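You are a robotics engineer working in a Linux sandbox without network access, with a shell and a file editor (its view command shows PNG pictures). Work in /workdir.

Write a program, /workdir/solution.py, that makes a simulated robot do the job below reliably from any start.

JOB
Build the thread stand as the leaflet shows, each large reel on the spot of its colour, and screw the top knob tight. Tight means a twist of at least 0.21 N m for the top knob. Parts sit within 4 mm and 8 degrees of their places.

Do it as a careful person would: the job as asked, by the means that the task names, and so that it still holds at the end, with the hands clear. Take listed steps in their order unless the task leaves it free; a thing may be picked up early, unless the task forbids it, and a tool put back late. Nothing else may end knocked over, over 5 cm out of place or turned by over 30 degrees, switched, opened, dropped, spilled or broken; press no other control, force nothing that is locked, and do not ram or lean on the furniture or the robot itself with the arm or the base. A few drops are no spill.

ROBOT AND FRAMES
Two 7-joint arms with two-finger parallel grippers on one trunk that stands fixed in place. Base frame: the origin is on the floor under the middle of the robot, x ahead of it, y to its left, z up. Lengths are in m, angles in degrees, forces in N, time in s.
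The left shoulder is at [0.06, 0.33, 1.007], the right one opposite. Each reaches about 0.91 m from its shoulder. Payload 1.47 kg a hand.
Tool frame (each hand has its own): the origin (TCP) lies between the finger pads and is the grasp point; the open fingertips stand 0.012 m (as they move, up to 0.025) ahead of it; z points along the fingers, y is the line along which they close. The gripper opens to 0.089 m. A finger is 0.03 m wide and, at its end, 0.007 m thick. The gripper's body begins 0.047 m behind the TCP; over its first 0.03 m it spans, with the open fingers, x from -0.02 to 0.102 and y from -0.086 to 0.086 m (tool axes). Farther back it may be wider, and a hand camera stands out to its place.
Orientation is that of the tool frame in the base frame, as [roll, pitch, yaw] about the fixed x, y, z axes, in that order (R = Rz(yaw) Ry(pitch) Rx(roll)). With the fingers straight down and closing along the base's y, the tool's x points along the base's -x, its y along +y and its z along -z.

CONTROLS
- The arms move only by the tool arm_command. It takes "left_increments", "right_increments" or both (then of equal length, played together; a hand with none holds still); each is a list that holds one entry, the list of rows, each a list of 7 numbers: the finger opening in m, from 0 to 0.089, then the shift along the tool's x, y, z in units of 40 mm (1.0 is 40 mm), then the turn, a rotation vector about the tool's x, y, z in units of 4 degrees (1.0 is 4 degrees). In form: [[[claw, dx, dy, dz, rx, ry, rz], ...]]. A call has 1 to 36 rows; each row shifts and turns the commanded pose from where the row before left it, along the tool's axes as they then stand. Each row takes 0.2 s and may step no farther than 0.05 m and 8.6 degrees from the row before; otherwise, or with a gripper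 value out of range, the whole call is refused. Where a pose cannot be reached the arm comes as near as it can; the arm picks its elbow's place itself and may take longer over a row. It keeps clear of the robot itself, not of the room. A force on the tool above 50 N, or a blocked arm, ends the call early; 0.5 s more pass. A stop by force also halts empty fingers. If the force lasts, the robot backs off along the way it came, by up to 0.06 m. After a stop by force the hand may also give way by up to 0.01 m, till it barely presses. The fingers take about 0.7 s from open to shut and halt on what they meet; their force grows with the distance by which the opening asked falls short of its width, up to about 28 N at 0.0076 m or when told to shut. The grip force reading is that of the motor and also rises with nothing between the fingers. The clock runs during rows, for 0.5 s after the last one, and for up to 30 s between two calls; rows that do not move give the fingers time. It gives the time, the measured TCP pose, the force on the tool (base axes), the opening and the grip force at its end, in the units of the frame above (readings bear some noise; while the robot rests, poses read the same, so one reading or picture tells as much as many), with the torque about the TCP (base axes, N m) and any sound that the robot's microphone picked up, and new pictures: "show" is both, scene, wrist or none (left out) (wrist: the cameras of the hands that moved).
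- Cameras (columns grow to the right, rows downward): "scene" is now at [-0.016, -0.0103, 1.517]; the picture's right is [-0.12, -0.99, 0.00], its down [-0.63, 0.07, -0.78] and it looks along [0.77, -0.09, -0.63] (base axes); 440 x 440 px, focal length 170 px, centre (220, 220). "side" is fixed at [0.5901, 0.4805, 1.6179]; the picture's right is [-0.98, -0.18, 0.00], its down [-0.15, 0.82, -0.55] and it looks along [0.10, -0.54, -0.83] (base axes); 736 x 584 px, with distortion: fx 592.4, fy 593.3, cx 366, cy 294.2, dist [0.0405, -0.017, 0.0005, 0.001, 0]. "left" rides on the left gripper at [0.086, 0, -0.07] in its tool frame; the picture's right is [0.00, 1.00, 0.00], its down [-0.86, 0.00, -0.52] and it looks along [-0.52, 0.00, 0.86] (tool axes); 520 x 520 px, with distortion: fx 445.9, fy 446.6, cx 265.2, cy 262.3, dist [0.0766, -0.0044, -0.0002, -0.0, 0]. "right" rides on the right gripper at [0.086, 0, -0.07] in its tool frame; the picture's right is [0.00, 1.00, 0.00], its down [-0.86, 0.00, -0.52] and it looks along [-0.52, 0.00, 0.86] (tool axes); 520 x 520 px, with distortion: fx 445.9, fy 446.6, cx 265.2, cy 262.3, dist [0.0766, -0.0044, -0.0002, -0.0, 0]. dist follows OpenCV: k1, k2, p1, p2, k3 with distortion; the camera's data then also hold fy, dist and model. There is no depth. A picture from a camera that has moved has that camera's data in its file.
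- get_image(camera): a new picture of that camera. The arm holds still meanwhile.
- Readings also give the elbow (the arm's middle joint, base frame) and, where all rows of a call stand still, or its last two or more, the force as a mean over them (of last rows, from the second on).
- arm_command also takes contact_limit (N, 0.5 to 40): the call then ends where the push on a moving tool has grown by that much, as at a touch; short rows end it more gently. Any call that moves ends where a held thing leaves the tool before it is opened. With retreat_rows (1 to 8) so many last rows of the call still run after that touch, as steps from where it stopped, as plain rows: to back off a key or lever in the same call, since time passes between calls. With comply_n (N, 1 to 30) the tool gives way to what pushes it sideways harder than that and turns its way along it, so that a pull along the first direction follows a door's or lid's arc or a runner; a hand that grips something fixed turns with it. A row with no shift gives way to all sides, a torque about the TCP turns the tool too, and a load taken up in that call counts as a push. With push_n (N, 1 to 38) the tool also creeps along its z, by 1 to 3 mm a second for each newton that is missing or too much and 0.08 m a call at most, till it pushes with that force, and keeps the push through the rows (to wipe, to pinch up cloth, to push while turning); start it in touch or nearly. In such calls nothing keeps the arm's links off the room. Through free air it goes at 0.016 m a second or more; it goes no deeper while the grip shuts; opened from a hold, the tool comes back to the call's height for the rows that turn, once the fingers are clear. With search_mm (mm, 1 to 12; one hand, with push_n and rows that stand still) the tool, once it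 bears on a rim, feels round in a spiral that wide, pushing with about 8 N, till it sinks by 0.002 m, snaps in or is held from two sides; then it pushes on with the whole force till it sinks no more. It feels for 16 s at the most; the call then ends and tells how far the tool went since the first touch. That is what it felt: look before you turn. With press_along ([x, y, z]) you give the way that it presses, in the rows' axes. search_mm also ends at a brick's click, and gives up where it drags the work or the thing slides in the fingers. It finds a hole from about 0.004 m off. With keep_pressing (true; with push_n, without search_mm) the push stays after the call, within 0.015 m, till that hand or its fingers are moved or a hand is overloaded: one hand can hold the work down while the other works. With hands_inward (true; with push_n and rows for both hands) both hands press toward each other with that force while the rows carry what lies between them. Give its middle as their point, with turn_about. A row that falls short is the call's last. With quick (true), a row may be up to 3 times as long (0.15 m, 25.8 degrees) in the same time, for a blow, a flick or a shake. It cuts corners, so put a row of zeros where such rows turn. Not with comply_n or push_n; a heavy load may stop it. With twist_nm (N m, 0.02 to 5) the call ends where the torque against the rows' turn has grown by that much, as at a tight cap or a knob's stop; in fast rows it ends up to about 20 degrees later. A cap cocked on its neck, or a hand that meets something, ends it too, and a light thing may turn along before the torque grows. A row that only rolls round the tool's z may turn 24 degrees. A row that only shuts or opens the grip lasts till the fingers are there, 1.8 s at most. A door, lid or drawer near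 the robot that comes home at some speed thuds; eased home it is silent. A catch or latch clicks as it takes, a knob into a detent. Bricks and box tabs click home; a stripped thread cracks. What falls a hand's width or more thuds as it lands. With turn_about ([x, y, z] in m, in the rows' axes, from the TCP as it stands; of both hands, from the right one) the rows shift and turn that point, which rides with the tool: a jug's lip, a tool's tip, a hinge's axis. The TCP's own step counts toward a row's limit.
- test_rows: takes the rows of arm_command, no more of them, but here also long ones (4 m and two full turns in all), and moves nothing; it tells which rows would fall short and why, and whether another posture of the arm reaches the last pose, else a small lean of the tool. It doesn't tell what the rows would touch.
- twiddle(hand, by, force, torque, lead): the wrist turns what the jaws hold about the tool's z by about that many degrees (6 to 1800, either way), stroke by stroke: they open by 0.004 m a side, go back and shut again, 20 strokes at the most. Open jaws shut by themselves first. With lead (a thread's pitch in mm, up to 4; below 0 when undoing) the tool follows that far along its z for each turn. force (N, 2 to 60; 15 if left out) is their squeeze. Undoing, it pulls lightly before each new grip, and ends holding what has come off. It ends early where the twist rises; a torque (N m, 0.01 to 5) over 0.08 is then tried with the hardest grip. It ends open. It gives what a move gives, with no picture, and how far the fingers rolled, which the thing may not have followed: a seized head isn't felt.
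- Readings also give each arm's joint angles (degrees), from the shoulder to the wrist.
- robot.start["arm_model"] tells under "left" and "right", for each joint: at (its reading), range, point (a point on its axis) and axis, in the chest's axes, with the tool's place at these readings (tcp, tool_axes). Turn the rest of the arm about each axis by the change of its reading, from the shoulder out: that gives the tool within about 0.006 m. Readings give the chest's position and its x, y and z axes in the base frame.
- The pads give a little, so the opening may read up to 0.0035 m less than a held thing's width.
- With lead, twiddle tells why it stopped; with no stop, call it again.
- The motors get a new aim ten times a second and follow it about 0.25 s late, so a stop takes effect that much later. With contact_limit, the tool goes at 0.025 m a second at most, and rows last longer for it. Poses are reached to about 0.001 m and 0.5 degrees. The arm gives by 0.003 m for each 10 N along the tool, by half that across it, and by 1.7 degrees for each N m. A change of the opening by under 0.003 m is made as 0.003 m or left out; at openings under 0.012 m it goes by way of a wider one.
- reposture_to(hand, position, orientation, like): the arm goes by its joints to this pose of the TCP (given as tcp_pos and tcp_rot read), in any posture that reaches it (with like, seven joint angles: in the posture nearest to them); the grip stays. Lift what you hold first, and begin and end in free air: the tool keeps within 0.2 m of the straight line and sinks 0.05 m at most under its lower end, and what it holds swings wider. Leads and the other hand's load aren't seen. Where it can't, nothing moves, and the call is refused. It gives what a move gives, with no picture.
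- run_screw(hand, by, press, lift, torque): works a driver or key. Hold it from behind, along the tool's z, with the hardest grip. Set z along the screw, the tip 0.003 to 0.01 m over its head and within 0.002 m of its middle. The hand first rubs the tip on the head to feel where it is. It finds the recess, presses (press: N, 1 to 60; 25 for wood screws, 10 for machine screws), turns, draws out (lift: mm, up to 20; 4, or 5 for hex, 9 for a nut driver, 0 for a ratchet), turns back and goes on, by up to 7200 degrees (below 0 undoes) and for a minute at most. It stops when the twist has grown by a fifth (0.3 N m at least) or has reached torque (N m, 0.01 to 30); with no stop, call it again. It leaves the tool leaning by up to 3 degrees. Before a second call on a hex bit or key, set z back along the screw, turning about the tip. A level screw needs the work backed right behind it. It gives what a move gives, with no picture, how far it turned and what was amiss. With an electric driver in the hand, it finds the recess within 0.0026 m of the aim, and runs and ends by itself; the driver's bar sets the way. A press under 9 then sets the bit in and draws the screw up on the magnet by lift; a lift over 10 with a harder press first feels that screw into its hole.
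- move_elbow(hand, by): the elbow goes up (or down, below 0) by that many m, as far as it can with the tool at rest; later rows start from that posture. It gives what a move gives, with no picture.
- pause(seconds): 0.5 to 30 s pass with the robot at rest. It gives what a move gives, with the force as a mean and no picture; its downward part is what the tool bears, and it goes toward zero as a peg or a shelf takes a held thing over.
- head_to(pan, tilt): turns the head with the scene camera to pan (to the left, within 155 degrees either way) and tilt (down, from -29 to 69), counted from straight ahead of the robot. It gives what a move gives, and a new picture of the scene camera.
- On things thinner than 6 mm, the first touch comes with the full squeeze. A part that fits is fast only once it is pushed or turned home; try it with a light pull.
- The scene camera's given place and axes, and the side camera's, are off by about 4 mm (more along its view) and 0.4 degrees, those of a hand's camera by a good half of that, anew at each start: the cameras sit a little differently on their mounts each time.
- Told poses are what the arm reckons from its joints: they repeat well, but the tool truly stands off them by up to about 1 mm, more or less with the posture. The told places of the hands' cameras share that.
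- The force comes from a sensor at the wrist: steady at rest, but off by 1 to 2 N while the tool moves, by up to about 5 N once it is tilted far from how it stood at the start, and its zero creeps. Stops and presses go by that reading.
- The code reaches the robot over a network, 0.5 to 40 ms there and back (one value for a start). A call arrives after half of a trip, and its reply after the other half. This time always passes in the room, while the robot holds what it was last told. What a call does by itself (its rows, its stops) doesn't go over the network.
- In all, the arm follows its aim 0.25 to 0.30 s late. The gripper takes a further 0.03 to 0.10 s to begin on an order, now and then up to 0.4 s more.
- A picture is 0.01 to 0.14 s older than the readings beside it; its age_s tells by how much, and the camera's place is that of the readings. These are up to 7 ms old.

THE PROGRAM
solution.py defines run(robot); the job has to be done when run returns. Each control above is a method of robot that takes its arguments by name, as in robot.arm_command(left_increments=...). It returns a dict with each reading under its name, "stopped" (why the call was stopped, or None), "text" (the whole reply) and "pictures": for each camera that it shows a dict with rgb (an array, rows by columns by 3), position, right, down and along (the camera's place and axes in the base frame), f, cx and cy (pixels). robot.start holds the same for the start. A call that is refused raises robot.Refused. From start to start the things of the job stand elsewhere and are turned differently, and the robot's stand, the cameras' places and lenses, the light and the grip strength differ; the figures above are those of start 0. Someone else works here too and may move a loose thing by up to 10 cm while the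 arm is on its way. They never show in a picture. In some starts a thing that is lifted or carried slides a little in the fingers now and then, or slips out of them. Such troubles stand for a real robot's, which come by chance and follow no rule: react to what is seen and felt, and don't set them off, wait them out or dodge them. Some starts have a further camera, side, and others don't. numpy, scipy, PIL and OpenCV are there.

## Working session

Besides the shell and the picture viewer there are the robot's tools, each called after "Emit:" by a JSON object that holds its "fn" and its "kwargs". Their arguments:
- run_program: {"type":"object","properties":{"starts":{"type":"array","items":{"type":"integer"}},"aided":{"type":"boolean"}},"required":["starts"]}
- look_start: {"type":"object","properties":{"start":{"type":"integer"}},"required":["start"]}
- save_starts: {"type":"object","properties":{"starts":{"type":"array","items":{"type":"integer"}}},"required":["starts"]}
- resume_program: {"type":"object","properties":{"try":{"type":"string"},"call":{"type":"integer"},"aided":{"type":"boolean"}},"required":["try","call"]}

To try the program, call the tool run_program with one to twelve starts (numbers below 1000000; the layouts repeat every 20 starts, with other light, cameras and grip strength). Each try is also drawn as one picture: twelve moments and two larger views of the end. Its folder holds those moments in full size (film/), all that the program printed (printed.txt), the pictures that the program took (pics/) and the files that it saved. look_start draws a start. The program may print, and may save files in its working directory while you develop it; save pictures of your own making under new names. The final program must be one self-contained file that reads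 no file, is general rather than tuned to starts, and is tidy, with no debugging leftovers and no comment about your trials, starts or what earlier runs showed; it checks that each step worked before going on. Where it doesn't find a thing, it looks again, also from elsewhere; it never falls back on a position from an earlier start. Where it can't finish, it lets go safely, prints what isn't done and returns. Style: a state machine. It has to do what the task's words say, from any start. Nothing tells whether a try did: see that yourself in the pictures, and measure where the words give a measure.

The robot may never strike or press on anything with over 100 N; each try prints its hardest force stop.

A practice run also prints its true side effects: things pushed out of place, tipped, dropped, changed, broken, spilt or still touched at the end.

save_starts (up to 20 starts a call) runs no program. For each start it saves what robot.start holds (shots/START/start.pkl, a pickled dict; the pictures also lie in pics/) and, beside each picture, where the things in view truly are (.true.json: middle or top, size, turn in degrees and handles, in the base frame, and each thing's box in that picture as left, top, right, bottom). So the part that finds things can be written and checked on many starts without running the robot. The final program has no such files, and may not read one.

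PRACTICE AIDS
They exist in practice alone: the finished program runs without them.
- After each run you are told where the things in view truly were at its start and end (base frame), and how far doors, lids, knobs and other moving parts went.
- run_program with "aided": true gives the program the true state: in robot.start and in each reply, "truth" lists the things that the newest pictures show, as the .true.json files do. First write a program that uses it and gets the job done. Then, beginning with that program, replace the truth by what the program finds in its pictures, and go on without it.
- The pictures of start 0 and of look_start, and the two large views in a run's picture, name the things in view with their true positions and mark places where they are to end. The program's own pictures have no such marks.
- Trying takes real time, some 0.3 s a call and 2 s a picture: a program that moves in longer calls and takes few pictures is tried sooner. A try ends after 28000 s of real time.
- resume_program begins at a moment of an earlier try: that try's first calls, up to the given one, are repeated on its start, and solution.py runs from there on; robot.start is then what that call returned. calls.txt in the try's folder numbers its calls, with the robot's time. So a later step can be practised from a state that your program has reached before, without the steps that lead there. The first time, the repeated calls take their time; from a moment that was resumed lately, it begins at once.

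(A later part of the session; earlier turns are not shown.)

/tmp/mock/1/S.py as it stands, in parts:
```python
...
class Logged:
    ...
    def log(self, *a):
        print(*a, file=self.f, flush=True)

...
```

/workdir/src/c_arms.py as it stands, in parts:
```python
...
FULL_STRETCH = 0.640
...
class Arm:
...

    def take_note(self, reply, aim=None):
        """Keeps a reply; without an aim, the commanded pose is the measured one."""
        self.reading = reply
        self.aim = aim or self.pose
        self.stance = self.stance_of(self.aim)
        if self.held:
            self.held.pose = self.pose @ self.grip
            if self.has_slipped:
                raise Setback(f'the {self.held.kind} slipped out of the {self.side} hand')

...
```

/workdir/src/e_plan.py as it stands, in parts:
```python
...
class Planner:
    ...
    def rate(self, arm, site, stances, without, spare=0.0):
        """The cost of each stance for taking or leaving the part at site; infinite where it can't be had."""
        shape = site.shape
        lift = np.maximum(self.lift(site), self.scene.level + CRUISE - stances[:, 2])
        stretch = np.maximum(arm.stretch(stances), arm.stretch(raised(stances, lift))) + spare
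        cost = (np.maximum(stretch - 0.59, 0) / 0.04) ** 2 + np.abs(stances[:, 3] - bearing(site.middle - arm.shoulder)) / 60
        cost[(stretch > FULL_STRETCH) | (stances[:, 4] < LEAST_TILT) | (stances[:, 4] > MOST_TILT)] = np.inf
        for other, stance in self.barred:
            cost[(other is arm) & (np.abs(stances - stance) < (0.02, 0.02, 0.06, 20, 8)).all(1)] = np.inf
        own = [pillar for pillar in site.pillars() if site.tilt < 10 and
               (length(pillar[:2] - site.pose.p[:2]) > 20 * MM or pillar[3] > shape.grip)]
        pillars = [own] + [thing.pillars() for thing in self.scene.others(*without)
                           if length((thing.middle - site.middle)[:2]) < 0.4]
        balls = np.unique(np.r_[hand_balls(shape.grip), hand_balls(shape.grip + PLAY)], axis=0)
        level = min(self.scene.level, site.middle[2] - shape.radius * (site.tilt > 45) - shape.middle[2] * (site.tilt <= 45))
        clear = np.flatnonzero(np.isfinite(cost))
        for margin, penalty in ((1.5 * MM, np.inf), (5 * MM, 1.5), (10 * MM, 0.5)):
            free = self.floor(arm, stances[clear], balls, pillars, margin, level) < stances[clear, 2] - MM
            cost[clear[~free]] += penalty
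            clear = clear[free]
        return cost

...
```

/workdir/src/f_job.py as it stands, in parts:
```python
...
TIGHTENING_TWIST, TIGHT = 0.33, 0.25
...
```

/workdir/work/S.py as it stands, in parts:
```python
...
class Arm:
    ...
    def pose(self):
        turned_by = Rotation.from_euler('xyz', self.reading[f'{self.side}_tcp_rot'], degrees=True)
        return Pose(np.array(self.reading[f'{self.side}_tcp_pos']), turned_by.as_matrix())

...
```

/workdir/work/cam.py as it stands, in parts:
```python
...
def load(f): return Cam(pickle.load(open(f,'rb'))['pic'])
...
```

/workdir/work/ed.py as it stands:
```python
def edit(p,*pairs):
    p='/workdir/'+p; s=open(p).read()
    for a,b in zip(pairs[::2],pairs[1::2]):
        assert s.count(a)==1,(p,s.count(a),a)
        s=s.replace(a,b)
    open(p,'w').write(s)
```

```bash
cd /workdir && cat work/kin.py work/devwrap.py work/mock.py
```

```text
import sys; sys.path.insert(0,'/workdir/work')
from dev import *
import re
st=pickle.load(open('/workdir/shots/0/start.pkl','rb'))
class Chain:
    def __init__(s,side):
        m=st['arm_model'][side]; c=np.array(st['chest position'])
        s.at=np.array(m['at']); s.point=np.array(m['point'])+c; s.axis=unit(m['axis']); s.tool=Pose(np.array(m['tcp'])+c,Rotation.from_matrix(np.array(m['tool_axes']).T).as_matrix()); s.range=np.array(m['range'])
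    def fk(s,q):
        T=Pose(np.zeros(3)); P=[];A=[]
        Rs=Rotation.from_rotvec(s.axis*(q-s.at)[:,None],degrees=True).as_matrix()
        for p,a,R in zip(s.point,s.axis,Rs):
            P.append(T.carry(p)); A.append(T.R@a); T=T@Pose(p-R@p,R)
        T=T@s.tool; P=np.array(P);A=np.array(A)
        return T,np.c_[np.cross(A,T.p-P),A].T,P
    def track(s,q,poses,W=np.ones(7)):
        q=np.array(q,float)
        for G in poses:
            for _ in range(3):
                T,J,_=s.fk(q); e=np.r_[G.p-T.p,Rotation.from_matrix(G.R@T.R.T).as_rotvec()]
                q=q+np.degrees(W*(J.T@np.linalg.solve((J*W)@J.T+1e-6*np.eye(6),e)))
        return q
C={h:Chain(h) for h in('left','right')}
def calls(f):
    last={}; state=''
    for l in open(f):
        if l.startswith('=='): state=l.split()[1]
        m=re.match(r'\s+#(\d+) t\S+ cpu\S+ w\S+ (\S+) (\w) n(\d+) (.*)-> p\((.*?)\) r\((.*?)\) .*J\((.*?)\)',l)
        if m:
            h='left' if m[3]=='l' else 'right'; f3=lambda s:np.array(eval(s),float)
            cur=(Pose(f3(m[6])*1e-3,Rotation.from_euler('xyz',f3(m[7]),degrees=True).as_matrix()),f3(m[8]))
            if h in last: yield state,int(m[1]),m[2],h,int(m[4]),m[5],last[h],cur
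            last[h]=cur
def line(a,b,n):
    rv=Rotation.from_matrix(b.R@a.R.T).as_rotvec()
    return [Pose(a.p+(b.p-a.p)*k/n,Rotation.from_rotvec(rv*k/n).as_matrix()@a.R) for k in range(1,n+1)]
if __name__=='__main__':
  np.set_printoptions(linewidth=200,suppress=True,precision=0)
  for f in ['runs/008_start10/log.txt','runs/008_start15/log.txt']:
    for state,n,name,h,rows,opt,(A,qa),(B,qb) in calls(f):
        d=length(B.p-A.p)
        if name=='arm_com' and d>0.04 and (state in('lower','draw') or state=='survey' and n<40):
            q=C[h].track(qa,line(A,B,20)); T,J,_=C[h].fk(qb); N=np.linalg.svd(J)[2][-1]
            print(state,n,h[0],rows,'d%.0f'%(d*1e3),qa,'->',qb,'res',qb-q,'fkerr %.0f'%(1e3*length(T.p-B.p)))


# ================= DEV WRAPPER =================
import pickle, time, traceback, os
SAVE = True


def desc(t):
    return '%s(%.1f,%.1f,%.1f;t%.1f y%.0f)' % (t.kind, t.pose.p[0] * 1e3, t.pose.p[1] * 1e3, t.pose.p[2] * 1e3, t.tilt, t.pose.yaw if t.tilt < 45 else bearing(t.pose.axis))


class Logged:
    def __init__(self, robot):
        self._r, self.start, self.Refused = robot, robot.start, robot.Refused
        self.f = open('log.txt', 'w'); self.n = 0; self.t = robot.start['t']; self.job = None; self.state = ''; self.cpu = time.process_time()

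    def log(self, *a):
        print(*a, file=self.f, flush=True)

    def __getattr__(self, name):
        fn = getattr(self._r, name)

        def call(**k):
            cpu = time.process_time() - self.cpu
            w = time.time()
            try:
                r = fn(**k)
            except self.Refused as e:
                self.log('   REFUSED', name, str(e)[:300]); raise
            finally:
                self.cpu = time.process_time()
            self.n += 1
            w = time.time() - w
            if name == 'get_image':
                side = k['camera']
                self.log('   #%d pic %s cpu%.1f' % (self.n, side, cpu))
                if SAVE and self.job:
                    arm = [a for a in self.job.arms if a.side == side][0]
                    pic = dict(r['pictures'][side]); pic['png'] = cv2.imencode('.png', np.asarray(pic.pop('rgb')))[1]
                    pickle.dump({'pic': pic, 'read': {a: b for a, b in arm.reading.items() if a != 'pictures' and a != 'arm_model'},
                                 'side': side, 'mount': np.median(arm.mount_errors or [np.zeros(3)], axis=0), 'state': self.state,
                                 'things': [(t.kind, t.pose.p, t.pose.R, t.seat and t.seat.name, t is arm.held) for t in self.job.scene.things]},
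                                open('p%04d_%s.pkl' % (self.n, self.state), 'wb'))
            elif name == 'test_rows':
                if 'fall short' in r['text']:
                    self.log('   #%d test_rows: %s' % (self.n, r['text'][:400]))
            else:
                side = k.get('hand') or ('left' if 'left_increments' in k else 'right')
                rows = k.get(side + '_increments', [[]])[0]
                opts = {a: b for a, b in k.items() if 'increments' not in a and a not in ('hand', 'press_along', 'position', 'orientation', 'like')}
                self.t = r['t']
                f = lambda key, m=1, d=0: ','.join('%.*f' % (d, x * m) for x in r[side + '_' + key])
                self.log('   #%d t%.0f cpu%.1f w%.0f %s %s n%d %s -> p(%s) r(%s) gap%.1f F(%s) T(%s) J(%s) %s' % (
                    self.n, r['t'], cpu, w, name[:7], side[0], len(rows), opts or '', f('tcp_pos', 1e3, 1), f('tcp_rot', 1, 1), r[side + '_finger_gap'] * 1e3,
                    f('ft_force', 1, 1), f('ft_torque', 1, 2), f('joint angles'), 'STOP ' + r['stopped'] if r['stopped'] else ''))
                extra = [l for l in r['text'].split('\n') if not l.startswith(('t:', 'left_', 'right_', 'chest', 'head', 'stopped')) and l.strip()]
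                if extra:
                    self.log('      | ' + ' | '.join(extra)[:500])
            return r
        return call


def instrument(robot, job):
    robot.job = job
    for name in [n for n in STATES if hasattr(job, n)]:
        def wrapped(fn=getattr(job, name), name=name):
            m = job.move
            robot.state = name
            robot.log('== %s t%.0f %s' % (name, robot.t, '' if not m else '%s %s pitch%.0f -> %s %s' % (m.arm.side, desc(m.thing), m.pitch, m.goal.seat.name if m.goal.seat else '', desc(m.goal))))
            try:
                return fn()
            except Setback as e:
                robot.log('   SETBACK', e); raise
        setattr(job, name, wrapped)
    plain = View.fit

    def fit(self, thing, others, reach, leeway, windows=(4, 2.5, 1.5)):
        r = plain(self, thing, others, reach, leeway, windows)
        if len(windows) == 3 and robot.state not in ('survey', 'find_base') and (thing.kind in ('base', 'stud') or job.move and thing.kind == job.move.thing.kind or r.score < 0.55 or thing.seat):
            robot.log('      fit %s -> %s s%.2f n%d v%.2f' % (desc(thing), desc(Thing('', r.pose)), r.score, r.support, r.in_view))
        return r
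    View.fit = fit


STATES = ('prepare find_base find_stand survey examine choose approach grasp draw carry align lower screw release recover inspect finish '
          'start_thread tighten test_knob push_home seat_knob regrip').split()


def run(robot):
    robot = Logged(robot)
    job = Job(robot)
    instrument(robot, job)
    try:
        (globals().get('dev_run') or Job.run)(job)
    except Exception:
        robot.log(traceback.format_exc()); print(traceback.format_exc()[-900:])
    robot.log('END t%.0f' % robot.t, [desc(t) for t in job.scene.things])
    print('END t%.0f calls %d' % (robot.t, robot.n))
"""Rough stand-in for the robot: python3 work/mock.py seed [slip=0.1] [shuffle=1] [mover=0.05] [slide=0.1]"""
import sys, os, glob, pickle, time, types
seed = int(sys.argv[1]); OPT = dict(a.split('=') for a in sys.argv[2:]); opt = lambda k, d=0: float(OPT.get(k, d))
os.makedirs('/tmp/mock/%d' % seed, exist_ok=True); os.chdir('/tmp/mock/%d' % seed)
for f in glob.glob('*'): os.remove(f)
src = ''.join(open(f).read() for f in sorted(glob.glob('/workdir/src/*.py'))) + open('/workdir/work/devwrap.py').read() + (open('/workdir/work/' + OPT['extra']).read() if 'extra' in OPT else '')
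open('S.py', 'w').write(src); sys.path.insert(0, os.getcwd())
import S
from S import *
cv2.setNumThreads(1)
S.SAVE = bool(opt('save'))
rng = np.random.default_rng(seed); Z0 = 0.7487
class Refused(Exception): pass
exec(open('/workdir/work/kin.py').read().split('import re\n')[1].split('def calls')[0])
class Mock:
    Refused = Refused
    def __init__(s):
        L = [('base', .8, -.05), ('red', .625, .205), ('yellow', .71, .13), ('green', .625, .13), ('blue', .71, .28), ('black', .71, .205), ('column', .765, -.37), ('tier', .73, -.255), ('cushion', .685, -.385), ('knob', .625, .28)] + [('small', .605, -.205 - .06 * i) for i in range(4)]
        s.things = [Thing(k, Pose(np.array([x, y, Z0]))) for k, x, y in L]; s.base = s.things[0]
        if opt('shuffle'):
            s.base.pose = Pose(s.base.pose.p + np.r_[rng.uniform(-.03, .01), rng.uniform(-.03, .03), 0], turn('z', rng.uniform(-180, 180)))
            for t in s.things[1:]:
                s.shove(t, 0.04); t.pose.R = turn('z', rng.uniform(-180, 180))
        s.t = 0; s.aim = {'left': Pose(np.array([.43, .16, 1.06]), turn('y', 180)), 'right': Pose(np.array([.38, -.11, 1.1]), turn('y', 180))}
        s.err = {h: np.zeros(3) for h in s.aim}
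        s.gap = {h: .0888 for h in s.aim}; s.held = {h: None for h in s.aim}; s.grip = {}
        s.mount = {h: rng.normal(0, 1, 3) * (1.5e-3, 1.1e-3, 2.4e-3) for h in s.aim}
        s.bias = {h: rng.normal(0, 0.5e-3, 3) for h in s.aim}
        s.q = {h: C[h].at.copy() for h in s.aim}; s.worst = []
        s.turns = 0; s.threaded = False
        s.start = s.reply(); s.events = []
    def note(s, *a):
        m = 'MOCK t%.0f ' % s.t + ' '.join(map(str, a))
        if not s.events or s.events[-1].split()[2:5] != m.split()[2:5]: print(m)
        s.events.append(m)
    def on_board(s, xy, m=0): return .56 + m < xy[0] < .92 - m and -.49 + m < xy[1] < .39 - m
    def shove(s, t, far):
        for _ in range(200):
            d = np.r_[polar(rng.uniform(far / 3, far), rng.uniform(0, 360)), 0]
            xy = (t.middle + d)[:2]
            if s.on_board(xy, t.shape.radius) and all(length(xy - o.middle[:2]) > t.shape.bound + o.shape.radius + .008 for o in s.things if o is not t and not o.seat):
                for o in ([t] + [o for o in s.things if o.seat] if t is s.base else [t]): o.pose = o.pose.shifted(d)
                return
    def true(s, h): return s.aim[h].shifted(s.err[h] + s.bias[h])
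    def reply(s, stopped=None, text=''):
        r = {'t': s.t, 'stopped': stopped, 'text': text, 'chest position': [0, 0, 1.007], 'pictures': {}}
        for h in s.aim:
            r[h + '_tcp_pos'] = list(np.round(s.aim[h].p + s.err[h], 4)); r[h + '_tcp_rot'] = list(np.round(Rotation.from_matrix(s.aim[h].R).as_euler('xyz', degrees=True), 1))
            r[h + '_finger_gap'] = s.gap[h]; r[h + '_ft_force'] = [0, 0, 0]; r[h + '_ft_torque'] = [0, 0, .33 * (s.threaded and s.gap[h] < .03)]; r[h + '_joint angles'] = list(s.q[h]); r[h + '_elbow'] = [0.2, 0, 1.25]; r[h + '_grip_force'] = 0
        return r
    def reach(s, h, P):
        sh = np.array([.06, .33 if h == 'left' else -.33, 1.007]); b = P.p - .247 * P.axis; i = sh - b
        return length(b + .076 * unit(i - (i @ P.axis) * P.axis) - sh) < .649
    def reposture_to(s, hand, position, orientation, like):
        s.aim[hand] = Pose(np.array(position), Rotation.from_euler('xyz', orientation, degrees=True).as_matrix()); s.t += 3
        q = np.array(like, float); A = C[hand].fk(q)[0]; B = s.aim[hand]; rv = Rotation.from_matrix(B.R @ A.R.T).as_rotvec()
        if not s.reach(hand, B): raise Refused('reach')
        s.q[hand] = C[hand].track(q, [Pose(A.p + (B.p - A.p) * k / 6, Rotation.from_rotvec(rv * k / 6).as_matrix() @ A.R) for k in range(1, 7)])
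        return s.reply()
    def step(s, P, row): return P @ Pose(np.array(row[1:4]) * .04, Rotation.from_rotvec(np.array(row[4:]) * 4, degrees=True).as_matrix())
    def test_rows(s, **k):
        h = 'left' if 'left_increments' in k else 'right'; P = s.aim[h]
        for row in k[h + '_increments'][0]:
            P = s.step(P, row)
            if not s.reach(h, P): return {'text': 'row would fall short'}
        return {'text': 'every row is in reach'}
    def targets(s, t):
        """(xy, tip z, seat z, play, seat) of pegs and the post"""
        out = []
        tier = next((o for o in s.things if o.kind == 'tier' and o is not t), None)
        for seat in sum(LEAFLET[:1] + LEAFLET[3:4], []):
            c = s.base if seat.carrier == 'base' else tier
            if c and not any(o.seat is seat for o in s.things if o is not t):
                p = c.pose.carry(seat.at); out.append((p[:2], c.pose.p[2] + seat.tip, p[2], 2.6e-3, seat))
        top = max([Z0 + BASE_TOP] + [o.pose.p[2] + o.shape.height for o in s.things if o.seat and o.seat.on_post and o is not t])
        seat = next((q for q in sum(LEAFLET, []) if q.on_post and q.kind == t.kind), LEAFLET[1][0])
        out.append((s.base.pose.p[:2], Z0 + STUD_TOP - (.004 if t.kind == 'knob' else 0), top, {'tier': .9e-3, 'knob': 1.2e-3}.get(t.kind, 1.5e-3), seat))
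        return out
    def support(s, t):
        """the z of t's lowest point at rest, and the target that it is on"""
        low = t.middle[2] - abs(t.pose.axis[2]) * t.shape.middle[2] - np.sqrt(max(0, 1 - t.pose.axis[2] ** 2)) * t.shape.radius * (t.tilt > 10)
        xy = t.pose.p[:2] if t.tilt < 10 else t.middle[:2]
        if t.tilt < 10:
            for tg in s.targets(t):
                if length(xy - tg[0]) < tg[3] or (getattr(t, 'on', None) is tg[4] and low < tg[1]):
                    t.on = tg[4] if low < tg[1] else None
                    return low, (tg[1] if t.kind == 'knob' and not s.threaded else tg[2]), tg
        t.on = None
        z = Z0 if s.on_board(xy) else Z0 - .009 if xy[0] > .53 else 0
        for o in s.things:
            if o is not t:
                for x, y, top, r in o.pillars():
                    if length(xy - (x, y)) < r + t.shape.radius - .001: z = max(z, top)
        return low, z, None
    def hand_hits(s, h):
        P = s.true(h); B = hand_balls(s.gap[h]); C = P.carry(B[:, :3]); R = B[:, 3] - 1e-3
        if (C[:, 2] - R < Z0).any(): return 'board'
        for o in s.things:
            if o is s.held[h] or length((o.middle - P.p)[:2]) > .4: continue
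            for x, y, top, r in o.pillars():
                d = np.hypot(np.maximum(np.hypot(C[:, 0] - x, C[:, 1] - y) - r + (2.6e-3 if o is s.base and r < .01 else 0), 0), np.maximum(C[:, 2] - top, 0))
                if (d < R - (o.tilt > 10) * 4e-3).any(): return o.kind
        o = 'left' if h == 'right' else 'right'; B2 = hand_balls(s.gap[o]); C2 = s.true(o).carry(B2[:, :3])
        if (np.linalg.norm(C[:, None] - C2, axis=-1) < R[:, None] + B2[:, 3]).any(): return 'other hand'
    def settle(s, t, fell=False):
        low, z, tg = s.support(t)
        if tg and not (fell and low > tg[1] + .01):
            yaw = s.base.pose.yaw + round((t.pose.yaw - s.base.pose.yaw) / 90) * 90 if t.kind == 'tier' else t.pose.yaw
            t.pose = Pose(np.r_[tg[0], z], turn('z', yaw)); t.seat = tg[4]; return
        xy = t.middle[:2]
        if low - z < .015 and abs(z - Z0) < .01 or z == 0 or t.kind in ('tier', 'cushion', 'knob'):
            R = turn('z', t.pose.yaw) if t.tilt < 30 else turn('z', bearing(t.pose.axis)) @ turn('y', 90) if t.tilt < 150 else turn('x', 180)
            t.pose = Thing.resting(t.kind, xy, Z0, R).pose
            if z != Z0: s.shove(t, .12)
        else:
            t.pose = Thing.resting(t.kind, xy, Z0, turn('z', rng.uniform(0, 360)) @ turn('y', 90)).pose; s.shove(t, .12 if z > Z0 else .05)
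        if low - z > .006 or z != Z0: s.note('dropped', desc(t))
    def fingers(s, h, want):
        t = s.held[h]
        if t and want > s.gap[h] + .001:
            s.held[h] = None
            if t is not s.base and not t.seat: s.settle(t)
        elif t: return
        elif want < s.gap[h] - .002:
            P = s.true(h); pad = P.carry(UP * .01)
            for t in s.things:
                a = t.pose.axis; near = t.pose.p + a * np.clip((pad - t.pose.p) @ a, 0, t.shape.top if t is s.base else t.shape.height); q = (near - pad) @ P.R
                if abs(q[0]) < .022 and abs(q[2]) < .026 and abs(q[1]) < s.gap[h] / 2 and want < t.shape.grip and not (t is s.base and any(o.seat and o.seat.on_post for o in s.things)):
                    if t is not s.base and not t.seat: t.pose = t.pose.shifted(-q[1] * P.R[:, 1])
                    s.held[h] = t; s.grip[h] = P.inverse() @ t.pose; s.gap[h] = t.shape.grip - .001; s.t += .5
                    s.fate = rng.uniform(0, .4) if rng.random() < opt('slip') and t is not s.base else 9; s.slide = rng.uniform(0, .2) if rng.random() < opt('slide') else 9
                    return
        s.gap[h] = min(want, .0888)
    def put(s, h, P):
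        old = s.aim[h]; s.aim[h] = P; t = s.held[h]
        if t is s.base or t and t.seat:
            for o in s.things:
                if o is s.base or o.seat: o.pose = o.pose.shifted((P.p - old.p) * (1, 1, 0))
        elif t: t.pose = s.true(h) @ s.grip[h]
    def arm_command(s, twist_nm=None, comply_n=None, turn_about=None, contact_limit=None, push_n=None, search_mm=None, press_along=None, show=None, **k):
        h = 'left' if 'left_increments' in k else 'right'; rows = k[h + '_increments'][0]; stopped = None
        if not 1 <= len(rows) <= 36: raise Refused('rows')
        for r in rows:
            if length(r[1:4]) * .04 > .05 or (length(r[4:]) * 4 > 8.6 and length(r[4:6]) > 1e-6) or not 0 <= r[0] <= .089: raise Refused('row too long %s' % r)
        if not any(s.held.values()) and len(rows) > 5 and rng.random() < opt('mover'):
            t = rng.choice([o for o in s.things if not o.seat and (o is not s.base or opt('movebase'))]); s.shove(t, .1); s.note('moved', desc(t))
        if search_mm:
            t = s.held[h]; s.t += 8; s.note('search')
            for tg in s.targets(t) if t else []:
                d = tg[0] - t.pose.p[:2]
                if length(d) < search_mm * 1e-3 + tg[3]: s.put(h, s.aim[h].shifted(np.r_[d, -.004 * (t.kind != 'knob')]))
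            return s.reply('it sank and bears again')
        for r in rows:
            s.fingers(h, r[0]); A = s.aim[h]; B = s.step(A, r); d = length(B.p - A.p)
            s.t += max(.2, d / .025) if contact_limit else .2
            if not s.reach(h, B): s.note('fell short'); stopped = 'fell short'; break
            n = max(1, int(d / (.001 if contact_limit else .01)))
            q = C[h].track(s.q[h], [s.step(A, np.array(r) * k / 3) for k in (1, 2, 3)]); dq = np.abs(q - s.q[h]).max(); s.q[h] = q
            if dq > 25: s.note('FASTJOINT', h, s.held[h] and s.held[h].kind, '%.0f' % dq, np.round(q))
            if ((q < C[h].range[:, 0] + 15) | (q > C[h].range[:, 1] - 15)).any(): s.note('LIMIT', h, s.held[h] and s.held[h].kind, np.round(q))
            for i in range(1, n + 1):
                s.put(h, s.step(A, np.array(r) * i / n) if i < n else B); t = s.held[h]
                hit = s.hand_hits(h) if d > 0 or length(r[4:]) > 0 else None
                if t and t is not s.base and not t.seat and d > 0:
                    low, z, _ = s.support(t)
                    if low < z - (.0003 if contact_limit else .002): hit = hit or 'seat'
                    s.fate -= d / n; s.slide -= d / n
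                    if s.slide < 0 and low > z + .008:
                        s.slide = 9; s.note('slid', t.kind); c = Pose(UP * .01); s.grip[h] = (c @ Pose(np.zeros(3), turn('y', rng.normal(0, 4))) @ c.inverse() @ s.grip[h]).shifted(-rng.uniform(0, .004) * s.aim[h].R[2])
                    if s.fate < 0 and not contact_limit:
                        s.note('slip', t.kind); s.held[h] = None; s.gap[h] = 0.0; s.settle(t, True); stopped = 'the held thing left the tool'; break
                if hit and contact_limit:
                    if hit != 'seat': s.note('touch', hit)
                    stopped = 'the force on the tool changed by as much as was asked'; break
                if hit: s.note('COLLISION', h, hit, t and t.kind)
            if stopped: break
        if any(length(r[1:4]) > 0 for r in rows):
            s.err[h] = rng.normal(0, .00025, 3); s.put(h, s.aim[h])
        s.t += .5
        return s.reply(stopped)
    def twiddle(s, hand, by, force=15, torque=None, lead=0):
        t = s.held[hand] or next(o for o in s.things if o.kind == 'knob'); s.t += 20
        low, z, tg = s.support(t)
        s.held[hand] = None; s.gap[hand] = .036
        if not tg: s.settle(t); return s.reply(None, 'rolled')
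        s.threaded = True; s.aim[hand] = s.aim[hand].shifted(UP * (tg[2] - low)); s.settle(t)
        return s.reply('the twist rose', 'the twist rose')
    def pause(s, seconds): s.t += seconds; return s.reply()
    def get_image(s, camera):
        h = camera; axes = np.array([[0, 1, 0], [-.857, 0, -.515], [-.515, 0, .857]])
        def cam(P): return dict(zip(('right', 'down', 'along'), axes @ P.R.T), position=P.carry([.086, 0, -.07]), f=445.9, fy=446.6, cx=265.2, cy=262.3, dist=[.0766, -.0044, 0, 0, 0], rgb=np.zeros((520, 520, 3)))
        v = View(cam(s.true(h)), s.true(h), s.gap[h], s.mount[h]); g = s.gap[h]; tip = fingertip(g)
        v.fingers = Shape(sum([block(tip - .07, tip - .0014, .0137, .0037, 'finger', (0, sd * (g / 2 + .0035))) + block(tip - .07, tip - .033, .014, .010, 'finger', (0, sd * (g / 2 + .017))) for sd in (-1, 1)], []))
        px = np.stack(np.meshgrid(np.arange(520.), np.arange(520.)), -1).reshape(-1, 2); px = px + rng.uniform(-.45, .45, px.shape)
        _, _, col, own = v.render(px, s.things); q = v.on_plane(px, Z0)
        felt = (q[:, 0] > .56) & (q[:, 0] < .92) & (q[:, 1] > -.49) & (q[:, 1] < .39)
        col = np.where((own < 0)[:, None], np.where(felt[:, None], COLOURS['felt'], (170, 115, 65)), col).reshape(520, 520, 3)
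        im = np.clip(cv2.GaussianBlur(col.astype(np.float32), (0, 0), .7) + rng.normal(0, 2, col.shape), 0, 255).astype(np.uint8)
        return {'pictures': {h: dict(cam(s.aim[h].shifted(s.err[h])), rgb=im)}}
m = Mock(); w = time.time()
run(m)
ok = all(t.seat and t.seat.kind == t.kind for t in m.things[1:])
print('RESULT seed', seed, 'OK' if ok else 'FAIL ' + ' '.join(desc(t) for t in m.things[1:] if not t.seat), 'wall %.0f' % (time.time() - w))
```

```bash
cd /workdir && cat work/ed.py work/lg.py; tail -40 /tmp/mock/1/log.txt | cut -c1-260; echo; grep -n "== screw" -A25 /tmp/mock/2/log.txt | cut -c1-260 | head -50
```

```text
def edit(p,*pairs):
    p='/workdir/'+p; s=open(p).read()
    for a,b in zip(pairs[::2],pairs[1::2]):
        assert s.count(a)==1,(p,s.count(a),a)
        s=s.replace(a,b)
    open(p,'w').write(s)
import sys,re
# lg.py run_dir_glob from to [flags f=fits]
f=sys.argv[1]; a=int(sys.argv[2]); b=int(sys.argv[3]); fits='f' in sys.argv[4:]; J='j' in sys.argv[4:]
import glob
f=glob.glob('/workdir/runs/%s/log.txt'%f)[0] if not f.startswith('/') else f
n=0
for l in open(f):
    m=re.match(r'\s+#(\d+)',l)
    if m: n=int(m.group(1))
    if not a<=n<=b: continue
    l=re.sub(r"\| (left|right) joints allow a turn about the tool's z of: \[[^\]]*\] ?",'',l).rstrip()
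    if not l.strip() or (l.startswith('      fit') and not fits): continue
    l=re.sub(r'cpu\S+ w\d+ ','',l).replace('arm_com ','').replace("{'contact_limit': ",'{c')
    if not J: l=re.sub(r' T\([^)]*\) J\([^)]*\)','',l)
    l=re.sub(r'stopped in row (\d+) \(\w+ hand\): ',r'r\1 ',l); l=re.sub(r'; the commanded pose.*','',l).replace('the force on the tool changed by as much as was asked','touch')
    print(l.strip()[:330])
   #379 pic left cpu0.0
   #381 t593 cpu0.0 w0 arm_com l n4  -> p(624.3,-37.1,1029.0) r(180.0,-31.0,-30.0) gap88.8 F(0.0,0.0,0.0) T(0.00,0.00,0.00) J(35,17,-2,97,-2,35,5) 
   #382 t596 cpu0.0 w0 repostu l n0  -> p(450.0,450.1,1099.7) r(180.0,-31.0,0.0) gap88.8 F(0.0,0.0,0.0) T(0.00,0.00,0.00) J(-22,-36,0,138,15,49,-29) 
   #383 t599 cpu0.0 w0 repostu r n0  -> p(563.9,-139.9,1094.6) r(180.0,-31.0,15.0) gap88.8 F(0.0,0.0,0.0) T(0.00,0.00,0.00) J(23,-11,-1,119,-6,40,10) 
   #384 pic right cpu0.0
   #385 t602 cpu4.2 w0 repostu r n0  -> p(717.6,-19.0,1094.6) r(180.0,-31.0,30.0) gap88.8 F(0.0,0.0,0.0) T(0.00,0.00,0.00) J(23,28,2,70,2,51,-6) 
   #386 pic right cpu0.0
   #387 t605 cpu4.6 w0 repostu r n0  -> p(450.3,-450.2,1099.8) r(180.0,-31.0,0.0) gap88.8 F(0.0,0.0,0.0) T(0.00,0.00,0.00) J(-22,-36,0,138,15,49,-29) 
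   #388 t608 cpu0.0 w0 repostu l n0  -> p(563.6,139.8,1094.5) r(180.0,-31.0,-15.0) gap88.8 F(0.0,0.0,0.0) T(0.00,0.00,0.00) J(23,-11,-1,119,-6,41,10) 
   #389 pic left cpu0.0
   #390 t611 cpu3.6 w0 repostu l n0  -> p(450.0,450.1,1099.7) r(180.0,-31.0,0.0) gap88.8 F(0.0,0.0,0.0) T(0.00,0.00,0.00) J(-22,-36,0,138,15,49,-29) 
   #391 t614 cpu0.0 w0 repostu r n0  -> p(662.6,-250.2,1094.6) r(180.0,-31.0,0.0) gap88.8 F(0.0,0.0,0.0) T(0.00,0.00,0.00) J(11,3,-2,105,-7,42,12) 
   #392 pic right cpu0.0
   #393 t617 cpu3.3 w0 repostu r n0  -> p(792.1,-193.8,1084.4) r(180.0,-40.0,15.0) gap88.8 F(0.0,0.0,0.0) T(0.00,0.00,0.00) J(8,26,3,80,4,34,-7) 
   #394 pic right cpu0.0
   #395 t620 cpu3.4 w0 repostu r n0  -> p(413.9,-259.9,1094.6) r(180.0,-31.0,15.0) gap88.8 F(0.0,0.0,0.0) T(0.00,0.00,0.00) J(10,-48,-0,147,3,50,-7) 
   #396 pic right cpu0.0
   #397 t623 cpu3.4 w0 repostu r n0  -> p(450.3,-450.2,1099.8) r(180.0,-31.0,0.0) gap88.8 F(0.0,0.0,0.0) T(0.00,0.00,0.00) J(-22,-36,0,138,15,49,-29) 
   #398 t626 cpu0.0 w0 repostu l n0  -> p(662.4,250.1,1094.5) r(180.0,-31.0,0.0) gap88.8 F(0.0,0.0,0.0) T(0.00,0.00,0.00) J(11,3,-2,105,-7,42,12) 
   #399 pic left cpu0.0
   #400 t629 cpu2.4 w0 repostu l n0  -> p(791.9,193.7,1084.4) r(180.0,-40.0,-15.0) gap88.8 F(0.0,0.0,0.0) T(0.00,0.00,0.00) J(8,27,3,80,4,34,-7) 
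   #401 pic left cpu0.0
== examine t629 
== choose t629 
== finish t629 
   #402 t632 cpu6.2 w0 repostu l n0  -> p(450.0,450.1,1099.7) r(180.0,-31.0,0.0) gap88.8 F(0.0,0.0,0.0) T(0.00,0.00,0.00) J(-22,-36,0,138,15,49,-29) 
Traceback (most recent call last):
  File "/tmp/mock/1/S.py", line 1827, in run
    (globals().get('dev_run') or Job.run)(job)
    ~~~~~~~~~~~~~~~~~~~~~~~~~~~~~~~~~~~~~^^^^^
  File "/tmp/mock/1/S.py", line 1361, in run
    state = state()
  File "/tmp/mock/1/S.py", line 1804, in wrapped
    return fn()
  File "/tmp/mock/1/S.py", line 1728, in finish
    undone += ['tightening the knob'] * (self.knob_twist < TIGHT)
              ~~~~~~~~~~~~~~~~~~~~~~~~^~~~~~~~~~~~~~~~~~~~~~~~~~~
TypeError: can't multiply sequence by non-int of type 'numpy.bool'

END t632 ['base(657.0,-55.3,749.1;t0.0 y-0)', 'tier(657.1,-55.3,848.1;t0.0 y-0)', 'yellow(633.3,-127.4,773.1;t0.0 y-0)', 'green(718.4,-100.2,773.1;t0.0 y-0)', 'red(581.0,-55.1,773.1;t0.0 y-0)', 'black(634.0,16.9,773.1;t0.0 y-0)', 'blue(718.6,-10.8,773.1;t0.0 y

458:== screw t434 right knob(632.2,-37.0,928.1;t0.2 y-45) pitch0 -> top knob knob(632.4,-36.9,921.9;t0.0 y113)
459-   #325 t436 cpu0.0 w0 arm_com r n8 {'push_n': 4} -> p(631.9,-36.9,958.6) r(179.9,0.1,-34.0) gap26.4 F(0.0,0.0,0.0) T(0.00,0.00,0.00) J(37,37,-15,67,9,77,56) 
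460-   #326 t456 cpu0.0 w0 twiddle r n0 {'by': 1440, 'lead': 1.0, 'torque': 0.33} -> p(631.9,-36.9,950.6) r(179.9,0.1,-34.0) gap36.0 F(0.0,0.0,0.0) T(0.00,0.00,0.00) J(37,37,-15,67,9,77,56) STOP the twist rose
461-      | the twist rose
462-== test_knob t456 right knob(632.0,-37.3,928.1;t0.3 y-109) pitch0 -> top knob knob(632.4,-36.9,921.9;t0.0 y113)
463-   #327 t457 cpu0.0 w0 arm_com r n2  -> p(631.9,-36.9,950.6) r(179.9,0.1,-34.0) gap53.0 F(0.0,0.0,0.0) T(0.00,0.00,0.00) J(37,37,-15,68,9,76,56) 
464-   #328 t459 cpu0.0 w0 arm_com r n6  -> p(631.9,-36.9,950.6) r(179.9,0.1,-37.0) gap53.0 F(0.0,0.0,0.0) T(0.00,0.00,0.00) J(37,37,-16,68,10,76,59) 
465-   #329 t479 cpu0.0 w0 twiddle r n0 {'by': 360, 'lead': 1.0, 'torque': 0.33} -> p(631.9,-36.9,1008.1) r(179.9,0.1,-37.0) gap36.0 F(0.0,0.0,0.0) T(0.00,0.00,0.00) J(37,37,-16,68,10,76,59) STOP the twist rose
466-      | the twist rose
467-   #330 t480 cpu0.0 w0 arm_com r n2  -> p(631.9,-36.9,1008.1) r(179.9,0.1,-37.0) gap53.0 F(0.0,0.0,0.0) T(0.00,0.00,0.00) J(36,38,-16,58,10,85,60) 
468-   #331 t482 cpu0.0 w0 arm_com r n6  -> p(631.9,-36.9,1008.1) r(179.8,0.1,-40.0) gap53.0 F(0.0,0.0,0.0) T(0.00,0.00,0.00) J(36,38,-16,58,10,86,63) 
469-   #332 t502 cpu0.0 w0 twiddle r n0 {'by': 360, 'lead': 1.0, 'torque': 0.33} -> p(631.9,-36.9,1008.1) r(179.8,0.1,-40.0) gap36.0 F(0.0,0.0,0.0) T(0.00,0.00,0.00) J(36,38,-16,58,10,86,63) STOP the twist rose
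470-      | the twist rose
471-   #333 t503 cpu0.0 w0 arm_com r n2  -> p(631.9,-36.9,1008.1) r(179.8,0.1,-40.0) gap53.0 F(0.0,0.0,0.0) T(0.00,0.00,0.00) J(36,38,-16,58,10,86,63) 
472-   #334 t505 cpu0.0 w0 arm_com r n6  -> p(631.9,-36.9,1008.1) r(179.8,0.1,-43.0) gap53.0 F(0.0,0.0,0.0) T(0.00,0.00,0.00) J(37,38,-17,58,10,86,65) 
473-   #335 t525 cpu0.0 w0 twiddle r n0 {'by': 360, 'lead': 1.0, 'torque': 0.33} -> p(631.9,-36.9,1008.1) r(179.8,0.1,-43.0) gap36.0 F(0.0,0.0,0.0) T(0.00,0.00,0.00) J(37,38,-17,58,10,86,65) STOP the twist rose
474-      | the twist rose
475-== release t525 right knob(632.0,-37.3,928.1;t0.3 y-109) pitch0 -> top knob knob(632.4,-36.9,921.9;t0.0 y113)
476-   #336 t526 cpu0.0 w0 arm_com r n2  -> p(631.9,-36.9,1008.1) r(179.8,0.1,-43.0) gap48.0 F(0.0,0.0,0.0) T(0.00,0.00,0.00) J(37,38,-17,58,10,86,65) 
477-   #338 t527 cpu0.0 w0 arm_com r n3  -> p(632.0,-36.9,1043.8) r(-180.0,0.1,-43.0) gap48.0 F(0.0,0.0,0.0) T(0.00,0.00,0.00) J(35,40,-16,48,11,93,66) 
478-   #339 pic right cpu0.0
479-      fit tier(632.5,-39.1,847.9;t0.0 y113) -> (632.0,-39.0,846.2;t0.0 y113) s0.80 n199 v0.50
480-      fit knob(632.0,-39.1,921.9;t0.0 y113) -> (637.0,-42.4,921.4;t0.0 y113) s0.11 n14 v0.90
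481-== choose t527 right knob(632.0,-39.1,921.9;t0.0 y113) pitch0 -> top knob knob(632.4,-36.9,921.9;t0.0 y113)
482-== survey t527 
483-   #340 t530 cpu0.1 w0 repostu r n0  -> p(599.8,-58.0,1028.7) r(180.0,-31.0,30.0) gap48.0 F(0.0,0.0,0.0) T(0.00,0.00,0.00) J(25,4,1,114,3,31,-6) 
```

```bash
cd /workdir && python3 - <<'E'
import sys; sys.path.insert(0,'work')
from ed import edit
edit('work/mock.py',"            for t in s.things:\n                a = t.pose.axis; near","            for t in sorted(s.things, key=lambda t: t.kind != 'knob'):\n                a = t.pose.axis; near")
edit('src/f_job.py',"        undone += ['tightening the knob'] * (self.knob_twist < TIGHT)\n","        undone += ['tightening the knob'] if self.knob_twist < TIGHT else []\n")
E
python3 - <<'E'
import re
st='';last=None
for l in open('/tmp/mock/1/log.txt'):
    if l.startswith('=='):
        s=l.split()[1]
        if s in('carry','release','align') and last: print(s,l.split()[3],l.split()[4][:8],l.split()[6], last)
    m=re.search(r'-> (p\(.*?\) r\(.*?\)).*(J\(.*?\))',l)
    if m: last=m[1]+' '+m[2]
E
python3 -c "
import pickle
s=pickle.load(open('/workdir/shots/0/start.pkl','rb'))
for k,v in s['arm_model']['right'].items(): print(k,v)
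print(s['arm_model'].keys())"
```

```text
carry right green(62 pitch47 p(622.0,125.2,802.0) r(180.0,-47.0,45.0) J(27,48,16,102,9,-16,-22)
align right green(71 pitch47 p(713.5,-104.3,885.7) r(180.0,-47.0,45.0) J(-25,42,47,109,0,1,-42)
release right green(71 pitch47 p(712.9,-104.1,824.9) r(-180.0,-47.1,45.0) J(-23,50,44,108,-2,-6,-45)
carry right yellow(7 pitch47 p(704.8,127.5,801.9) r(180.0,-47.0,30.0) J(42,58,-9,81,-5,-5,15)
align right yellow(6 pitch47 p(625.4,-128.4,885.8) r(-180.0,-47.1,15.0) J(44,20,-27,134,-10,-20,19)
release right yellow(6 pitch47 p(625.6,-128.7,825.0) r(-180.0,-46.9,15.0) J(42,31,-24,132,-10,-29,21)
carry right red(626. pitch47 p(620.8,200.7,801.5) r(180.0,-46.9,45.0) J(41,54,3,88,2,-9,-5)
align right red(581. pitch47 p(574.1,-58.5,885.9) r(180.0,-46.9,30.0) J(16,16,12,138,1,-21,-5)
release right red(580. pitch47 p(573.7,-57.9,825.9) r(180.0,-47.0,30.0) J(18,28,10,137,2,-31,-7)
carry left black(71 pitch47 p(705.5,205.8,802.1) r(180.0,-47.0,-15.0) J(-6,40,21,119,13,-25,-25)
align left black(63 pitch47 p(627.2,21.7,885.6) r(180.0,-47.0,-30.0) J(17,26,17,123,25,-16,-28)
release left black(63 pitch47 p(627.6,19.4,825.8) r(180.0,-47.1,-30.0) J(14,36,20,121,21,-25,-27)
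carry left blue(712 pitch47 p(705.2,279.5,802.0) r(180.0,-47.0,0.0) J(24,40,-24,121,-15,-26,29)
align left blue(719 pitch47 p(715.6,-5.5,886.0) r(-180.0,-47.0,-60.0) J(-25,67,65,90,-51,21,-17)
release left blue(717 pitch47 p(714.2,-6.1,825.4) r(-180.0,-47.1,-60.0) J(-23,71,59,89,-54,15,-17)
carry right column(7 pitch47 p(759.4,-369.8,822.3) r(180.0,-46.9,0.0) J(-11,41,10,109,6,-17,-13)
align right column(6 pitch47 p(649.8,-61.2,1030.3) r(-180.0,-46.9,30.0) J(-1,10,27,118,6,6,-12)
release right column(6 pitch47 p(650.4,-57.7,846.7) r(-180.0,-46.9,30.0) J(10,32,15,122,1,-20,-11)
carry right tier(731 pitch47 p(724.2,-254.2,796.0) r(180.0,-47.0,0.0) J(28,44,-26,115,-16,-24,34)
align right tier(656 pitch47 p(648.8,-54.3,1004.2) r(180.0,-47.1,-0.1) J(83,22,-60,115,-18,12,48)
release right tier(657 pitch47 p(649.4,-55.4,893.4) r(180.0,-47.0,-0.0) J(75,36,-53,119,-14,-3,53)
carry right small(60 pitch20 p(603.3,-205.5,789.5) r(180.0,-20.0,0.0) J(18,24,-6,126,-12,11,25)
align right small(70 pitch20 p(701.0,-56.1,957.4) r(-180.0,-19.9,15.0) J(21,31,4,82,-7,47,13)
release right small(70 pitch20 p(700.2,-55.7,903.1) r(-180.0,-20.0,15.0) J(21,34,3,87,-7,39,14)
carry right small(60 pitch47 p(599.2,-264.2,790.5) r(180.0,-47.1,0.0) J(-21,25,26,127,-150,19,146)
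align right small(65 pitch47 p(652.7,-108.1,957.7) r(-180.0,-47.0,60.0) J(-23,50,55,71,-184,-42,129)
release right small(65 pitch47 p(652.4,-107.1,903.5) r(-180.0,-47.0,60.0) J(-25,54,54,76,-185,-35,126)
carry left small(60 pitch47 p(601.3,-321.5,790.3) r(180.0,-47.0,-45.0) J(54,72,-7,55,-3,7,13)
align left small(65 pitch47 p(652.2,-0.0,957.1) r(180.0,-47.0,-60.0) J(-29,40,62,109,-13,12,-34)
release left small(65 pitch47 p(651.9,-3.2,904.3) r(180.0,-46.9,-60.0) J(-24,45,55,110,-16,6,-35)
carry right small(60 pitch47 p(599.4,-384.5,790.4) r(180.0,-47.0,0.0) J(27,26,-31,127,151,20,-143)
align right small(61 pitch47 p(603.5,-61.1,957.4) r(180.0,-47.0,30.0) J(24,10,10,125,60,-5,-59)
release right small(60 pitch47 p(602.5,-57.5,904.3) r(180.0,-46.9,30.0) J(-13,27,53,124,61,-23,-70)
carry right cushion( pitch47 p(679.7,-384.8,780.2) r(180.0,-47.0,0.0) J(-37,46,39,124,25,-33,-46)
align right cushion( pitch47 p(652.1,-58.8,988.1) r(-180.0,-47.0,45.0) J(-26,21,54,117,20,7,-45)
release right cushion( pitch47 p(651.0,-58.7,917.1) r(-180.0,-47.0,45.0) J(-22,30,50,120,17,-4,-48)
carry right knob(626 pitch57 p(620.5,276.1,780.6) r(180.0,-57.0,45.0) J(51,70,-7,69,-1,-16,8)
align right knob(613 pitch57 p(605.5,-193.4,793.0) r(180.0,-57.0,15.0) J(30,41,-19,139,-8,-56,15)
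release right knob(613 pitch57 p(605.7,-193.1,779.8) r(180.0,-57.0,15.0) J(29,44,-18,137,-7,-58,15)
carry right knob(613 pitch0 p(613.3,-191.1,777.1) r(180.0,0.0,15.0) J(14,33,0,104,-0,43,-1)
align right knob(656 pitch0 p(656.5,-53.4,986.6) r(-180.0,-0.1,30.0) J(22,41,5,55,-3,84,-4)
release right knob(657 pitch0 p(657.1,-54.5,1007.6) r(180.0,0.0,-43.0) J(28,43,-7,49,5,88,66)
at [51.05, -18.18, -13.22, 112.84, -4.09, 84.89, -141.15]
range [[-175.0, 175.0], [-116.0, 118.0], [-175.0, 175.0], [-3.0, 181.0], [-175.0, 175.0], [-95.0, 178.0], [-175.0, 175.0]]
point [[0.06, -0.33, 0.0], [0.06, -0.33, 0.0], [0.0025, -0.4011, 0.2784], [0.0424, -0.3709, 0.2943], [0.317, -0.157, 0.3409], [0.317, -0.157, 0.3409], [0.3762, -0.1093, 0.2439]]
axis [[0.0, 0.0, 1.0], [-0.7777, 0.6287, 0.0], [-0.1962, -0.2427, 0.9501], [-0.6204, 0.781, 0.0714], [0.7759, 0.6245, -0.0889], [-0.627, 0.779, 0.0004], [-0.0001, 0.0004, -1.0]]
slides [False, False, False, False, False, False, False]
tcp [0.3762, -0.1093, 0.0941]
tool_axes [[-1.0, 0.0004, 0.0001], [0.0004, 1.0, 0.0004], [-0.0001, 0.0004, -1.0]]
dict_keys(['left', 'right'])
```

```bash
cd /workdir && python3 - <<'E'
import sys; sys.path.insert(0,'work')
from ed import edit
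edit('src/c_arms.py',"""    def take_note(self, reply, aim=None):""","""    def leeway(self, stances):
        \"\"\"How far these stances are from where upper arm and wrist both come straight, and the joints whirl.\"\"\"
        reach = np.linalg.norm(stances[:, :2] - self.shoulder[:2], axis=1)
        return np.abs(reach - 0.053 - 0.59 * np.sin(np.radians(stances[:, 4])))

    def take_note(self, reply, aim=None):""")
edit('src/e_plan.py',"""        cost[(stretch > FULL_STRETCH) |""","""        cost += (np.maximum(0.14 - arm.leeway(stances), 0) / 0.04) ** 2
        cost[(stretch > FULL_STRETCH) |""")
E
cat > work/mm.sh <<'E'
#!/bin/bash
# mm.sh "opts" seeds...
export OMP_NUM_THREADS=1 OPENBLAS_NUM_THREADS=1
o=$1; shift
printf '%s\n' "$@" | xargs -P2 -I{} sh -c "python3 /workdir/work/mock.py {} $o > /tmp/mock_{}.txt 2>&1"
for s in "$@"; do echo "--- $s"; grep -v "is in place" /tmp/mock_$s.txt | cut -c1-200 | tail -${N:-14}; done
E
chmod +x work/mm.sh
cat > work/js.py <<'E'
import re,sys
last=None
for l in open(sys.argv[1]):
    if l.startswith('=='):
        s=l.split()[1]
        if s in('carry','release') and last and len(l.split())>5: print(s[:3],l.split()[2],l.split()[3][0],l.split()[4][:6],re.search(r'pitch\S+',l)[0], last)
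    m=re.search(r'-> p(\(.*?\)) r\((.*?)\).*(J\(.*?\))',l)
    if m: last=re.sub(r'\.\d','',m[1])+' h'+m[2].split(',')[2]+' '+m[3]
E
work/mm.sh "" 1 & wait; work/mm.sh "shuffle=1" 2 3; python3 work/js.py /tmp/mock/1/log.txt
```

```text
--- 1
MOCK t296 LIMIT right None [  25.   57.  -56.   38. -103.  -84.  114.]
The stand is built; its knob takes 0.33 N m.
END t461 calls 327
RESULT seed 1 OK wall 53
--- 2
MOCK t335 FASTJOINT right None 27 [ -5.   9.   8. 137.  75.  -3. -74.]
The stand is built; its knob takes 0.33 N m.
END t467 calls 335
RESULT seed 2 OK wall 57
--- 3
The stand is built; its knob takes 0.33 N m.
END t482 calls 335
RESULT seed 3 OK wall 57
car t58 r green( pitch47 (622,125,802) h45.0 J(27,48,16,102,9,-16,-22)
rel t69 r green( pitch47 (712,-104,824) h45.0 J(-23,50,44,108,-2,-6,-45)
car t87 l yellow pitch47 (704,130,802) h-15.0 J(24,41,-8,115,-4,-22,10)
rel t98 l yellow pitch47 (626,-126,825) h-15.0 J(77,55,-39,98,27,-2,20)
car t116 r red(62 pitch35 (622,202,802) h45.0 J(42,54,1,79,1,12,-3)
rel t130 r red(58 pitch35 (575,-57,825) h30.0 J(23,23,6,132,8,-9,-10)
car t149 l black( pitch47 (705,205,802) h-15.0 J(-6,40,21,119,13,-25,-25)
rel t158 l black( pitch47 (626,20,825) h-30.0 J(14,36,20,121,21,-25,-27)
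car t173 l blue(7 pitch47 (705,279,801) h0.0 J(25,40,-25,121,-16,-26,29)
rel t184 l blue(7 pitch47 (715,-7,824) h-60.0 J(-23,72,59,89,-55,15,-16)
car t202 r column pitch47 (759,-369,822) h0.0 J(-11,41,10,109,6,-17,-13)
rel t219 r column pitch47 (650,-58,845) h30.0 J(10,32,15,122,1,-20,-11)
car t234 r tier(7 pitch47 (724,-254,795) h0.0 J(27,44,-26,115,-16,-24,33)
rel t246 r tier(6 pitch47 (649,-54,893) h0.0 J(75,36,-53,119,-13,-3,52)
car t261 r small( pitch20 (603,-206,791) h15.0 J(12,23,1,127,2,10,-4)
rel t268 r small( pitch20 (701,-56,904) h15.0 J(24,34,-0,87,-4,39,12)
car t283 r small( pitch35 (600,-265,790) h0.0 J(41,31,-44,134,-51,-21,62)
rel t293 r small( pitch35 (653,-105,903) h60.0 J(22,50,-28,66,-120,-59,98)
car t311 l small( pitch47 (600,-321,790) h-45.0 J(54,72,-7,55,-3,6,13)
rel t322 l small( pitch47 (652,-3,903) h-60.0 J(-24,45,55,110,-16,6,-35)
car t340 r small( pitch35 (601,-384,790) h0.0 J(-36,29,39,135,44,-20,-54)
rel t351 r small( pitch35 (605,-56,903) h30.0 J(42,16,-13,123,31,6,-29)
car t365 r cushio pitch47 (679,-384,779) h0.0 J(-37,46,39,124,25,-34,-46)
rel t376 r cushio pitch47 (651,-58,915) h45.0 J(-22,30,50,120,17,-4,-48)
car t390 r knob(6 pitch47 (621,276,781) h45.0 J(49,67,-3,66,-2,0,6)
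rel t400 r knob(7 pitch47 (708,-196,780) h45.0 J(-38,58,48,111,-18,-5,-44)
car t418 r knob(7 pitch0 (713,-192,777) h15.0 J(12,52,0,71,-0,57,-3)
rel t451 r knob(6 pitch0 (656,-54,950) h-37.0 J(29,41,-7,62,4,77,60)
```

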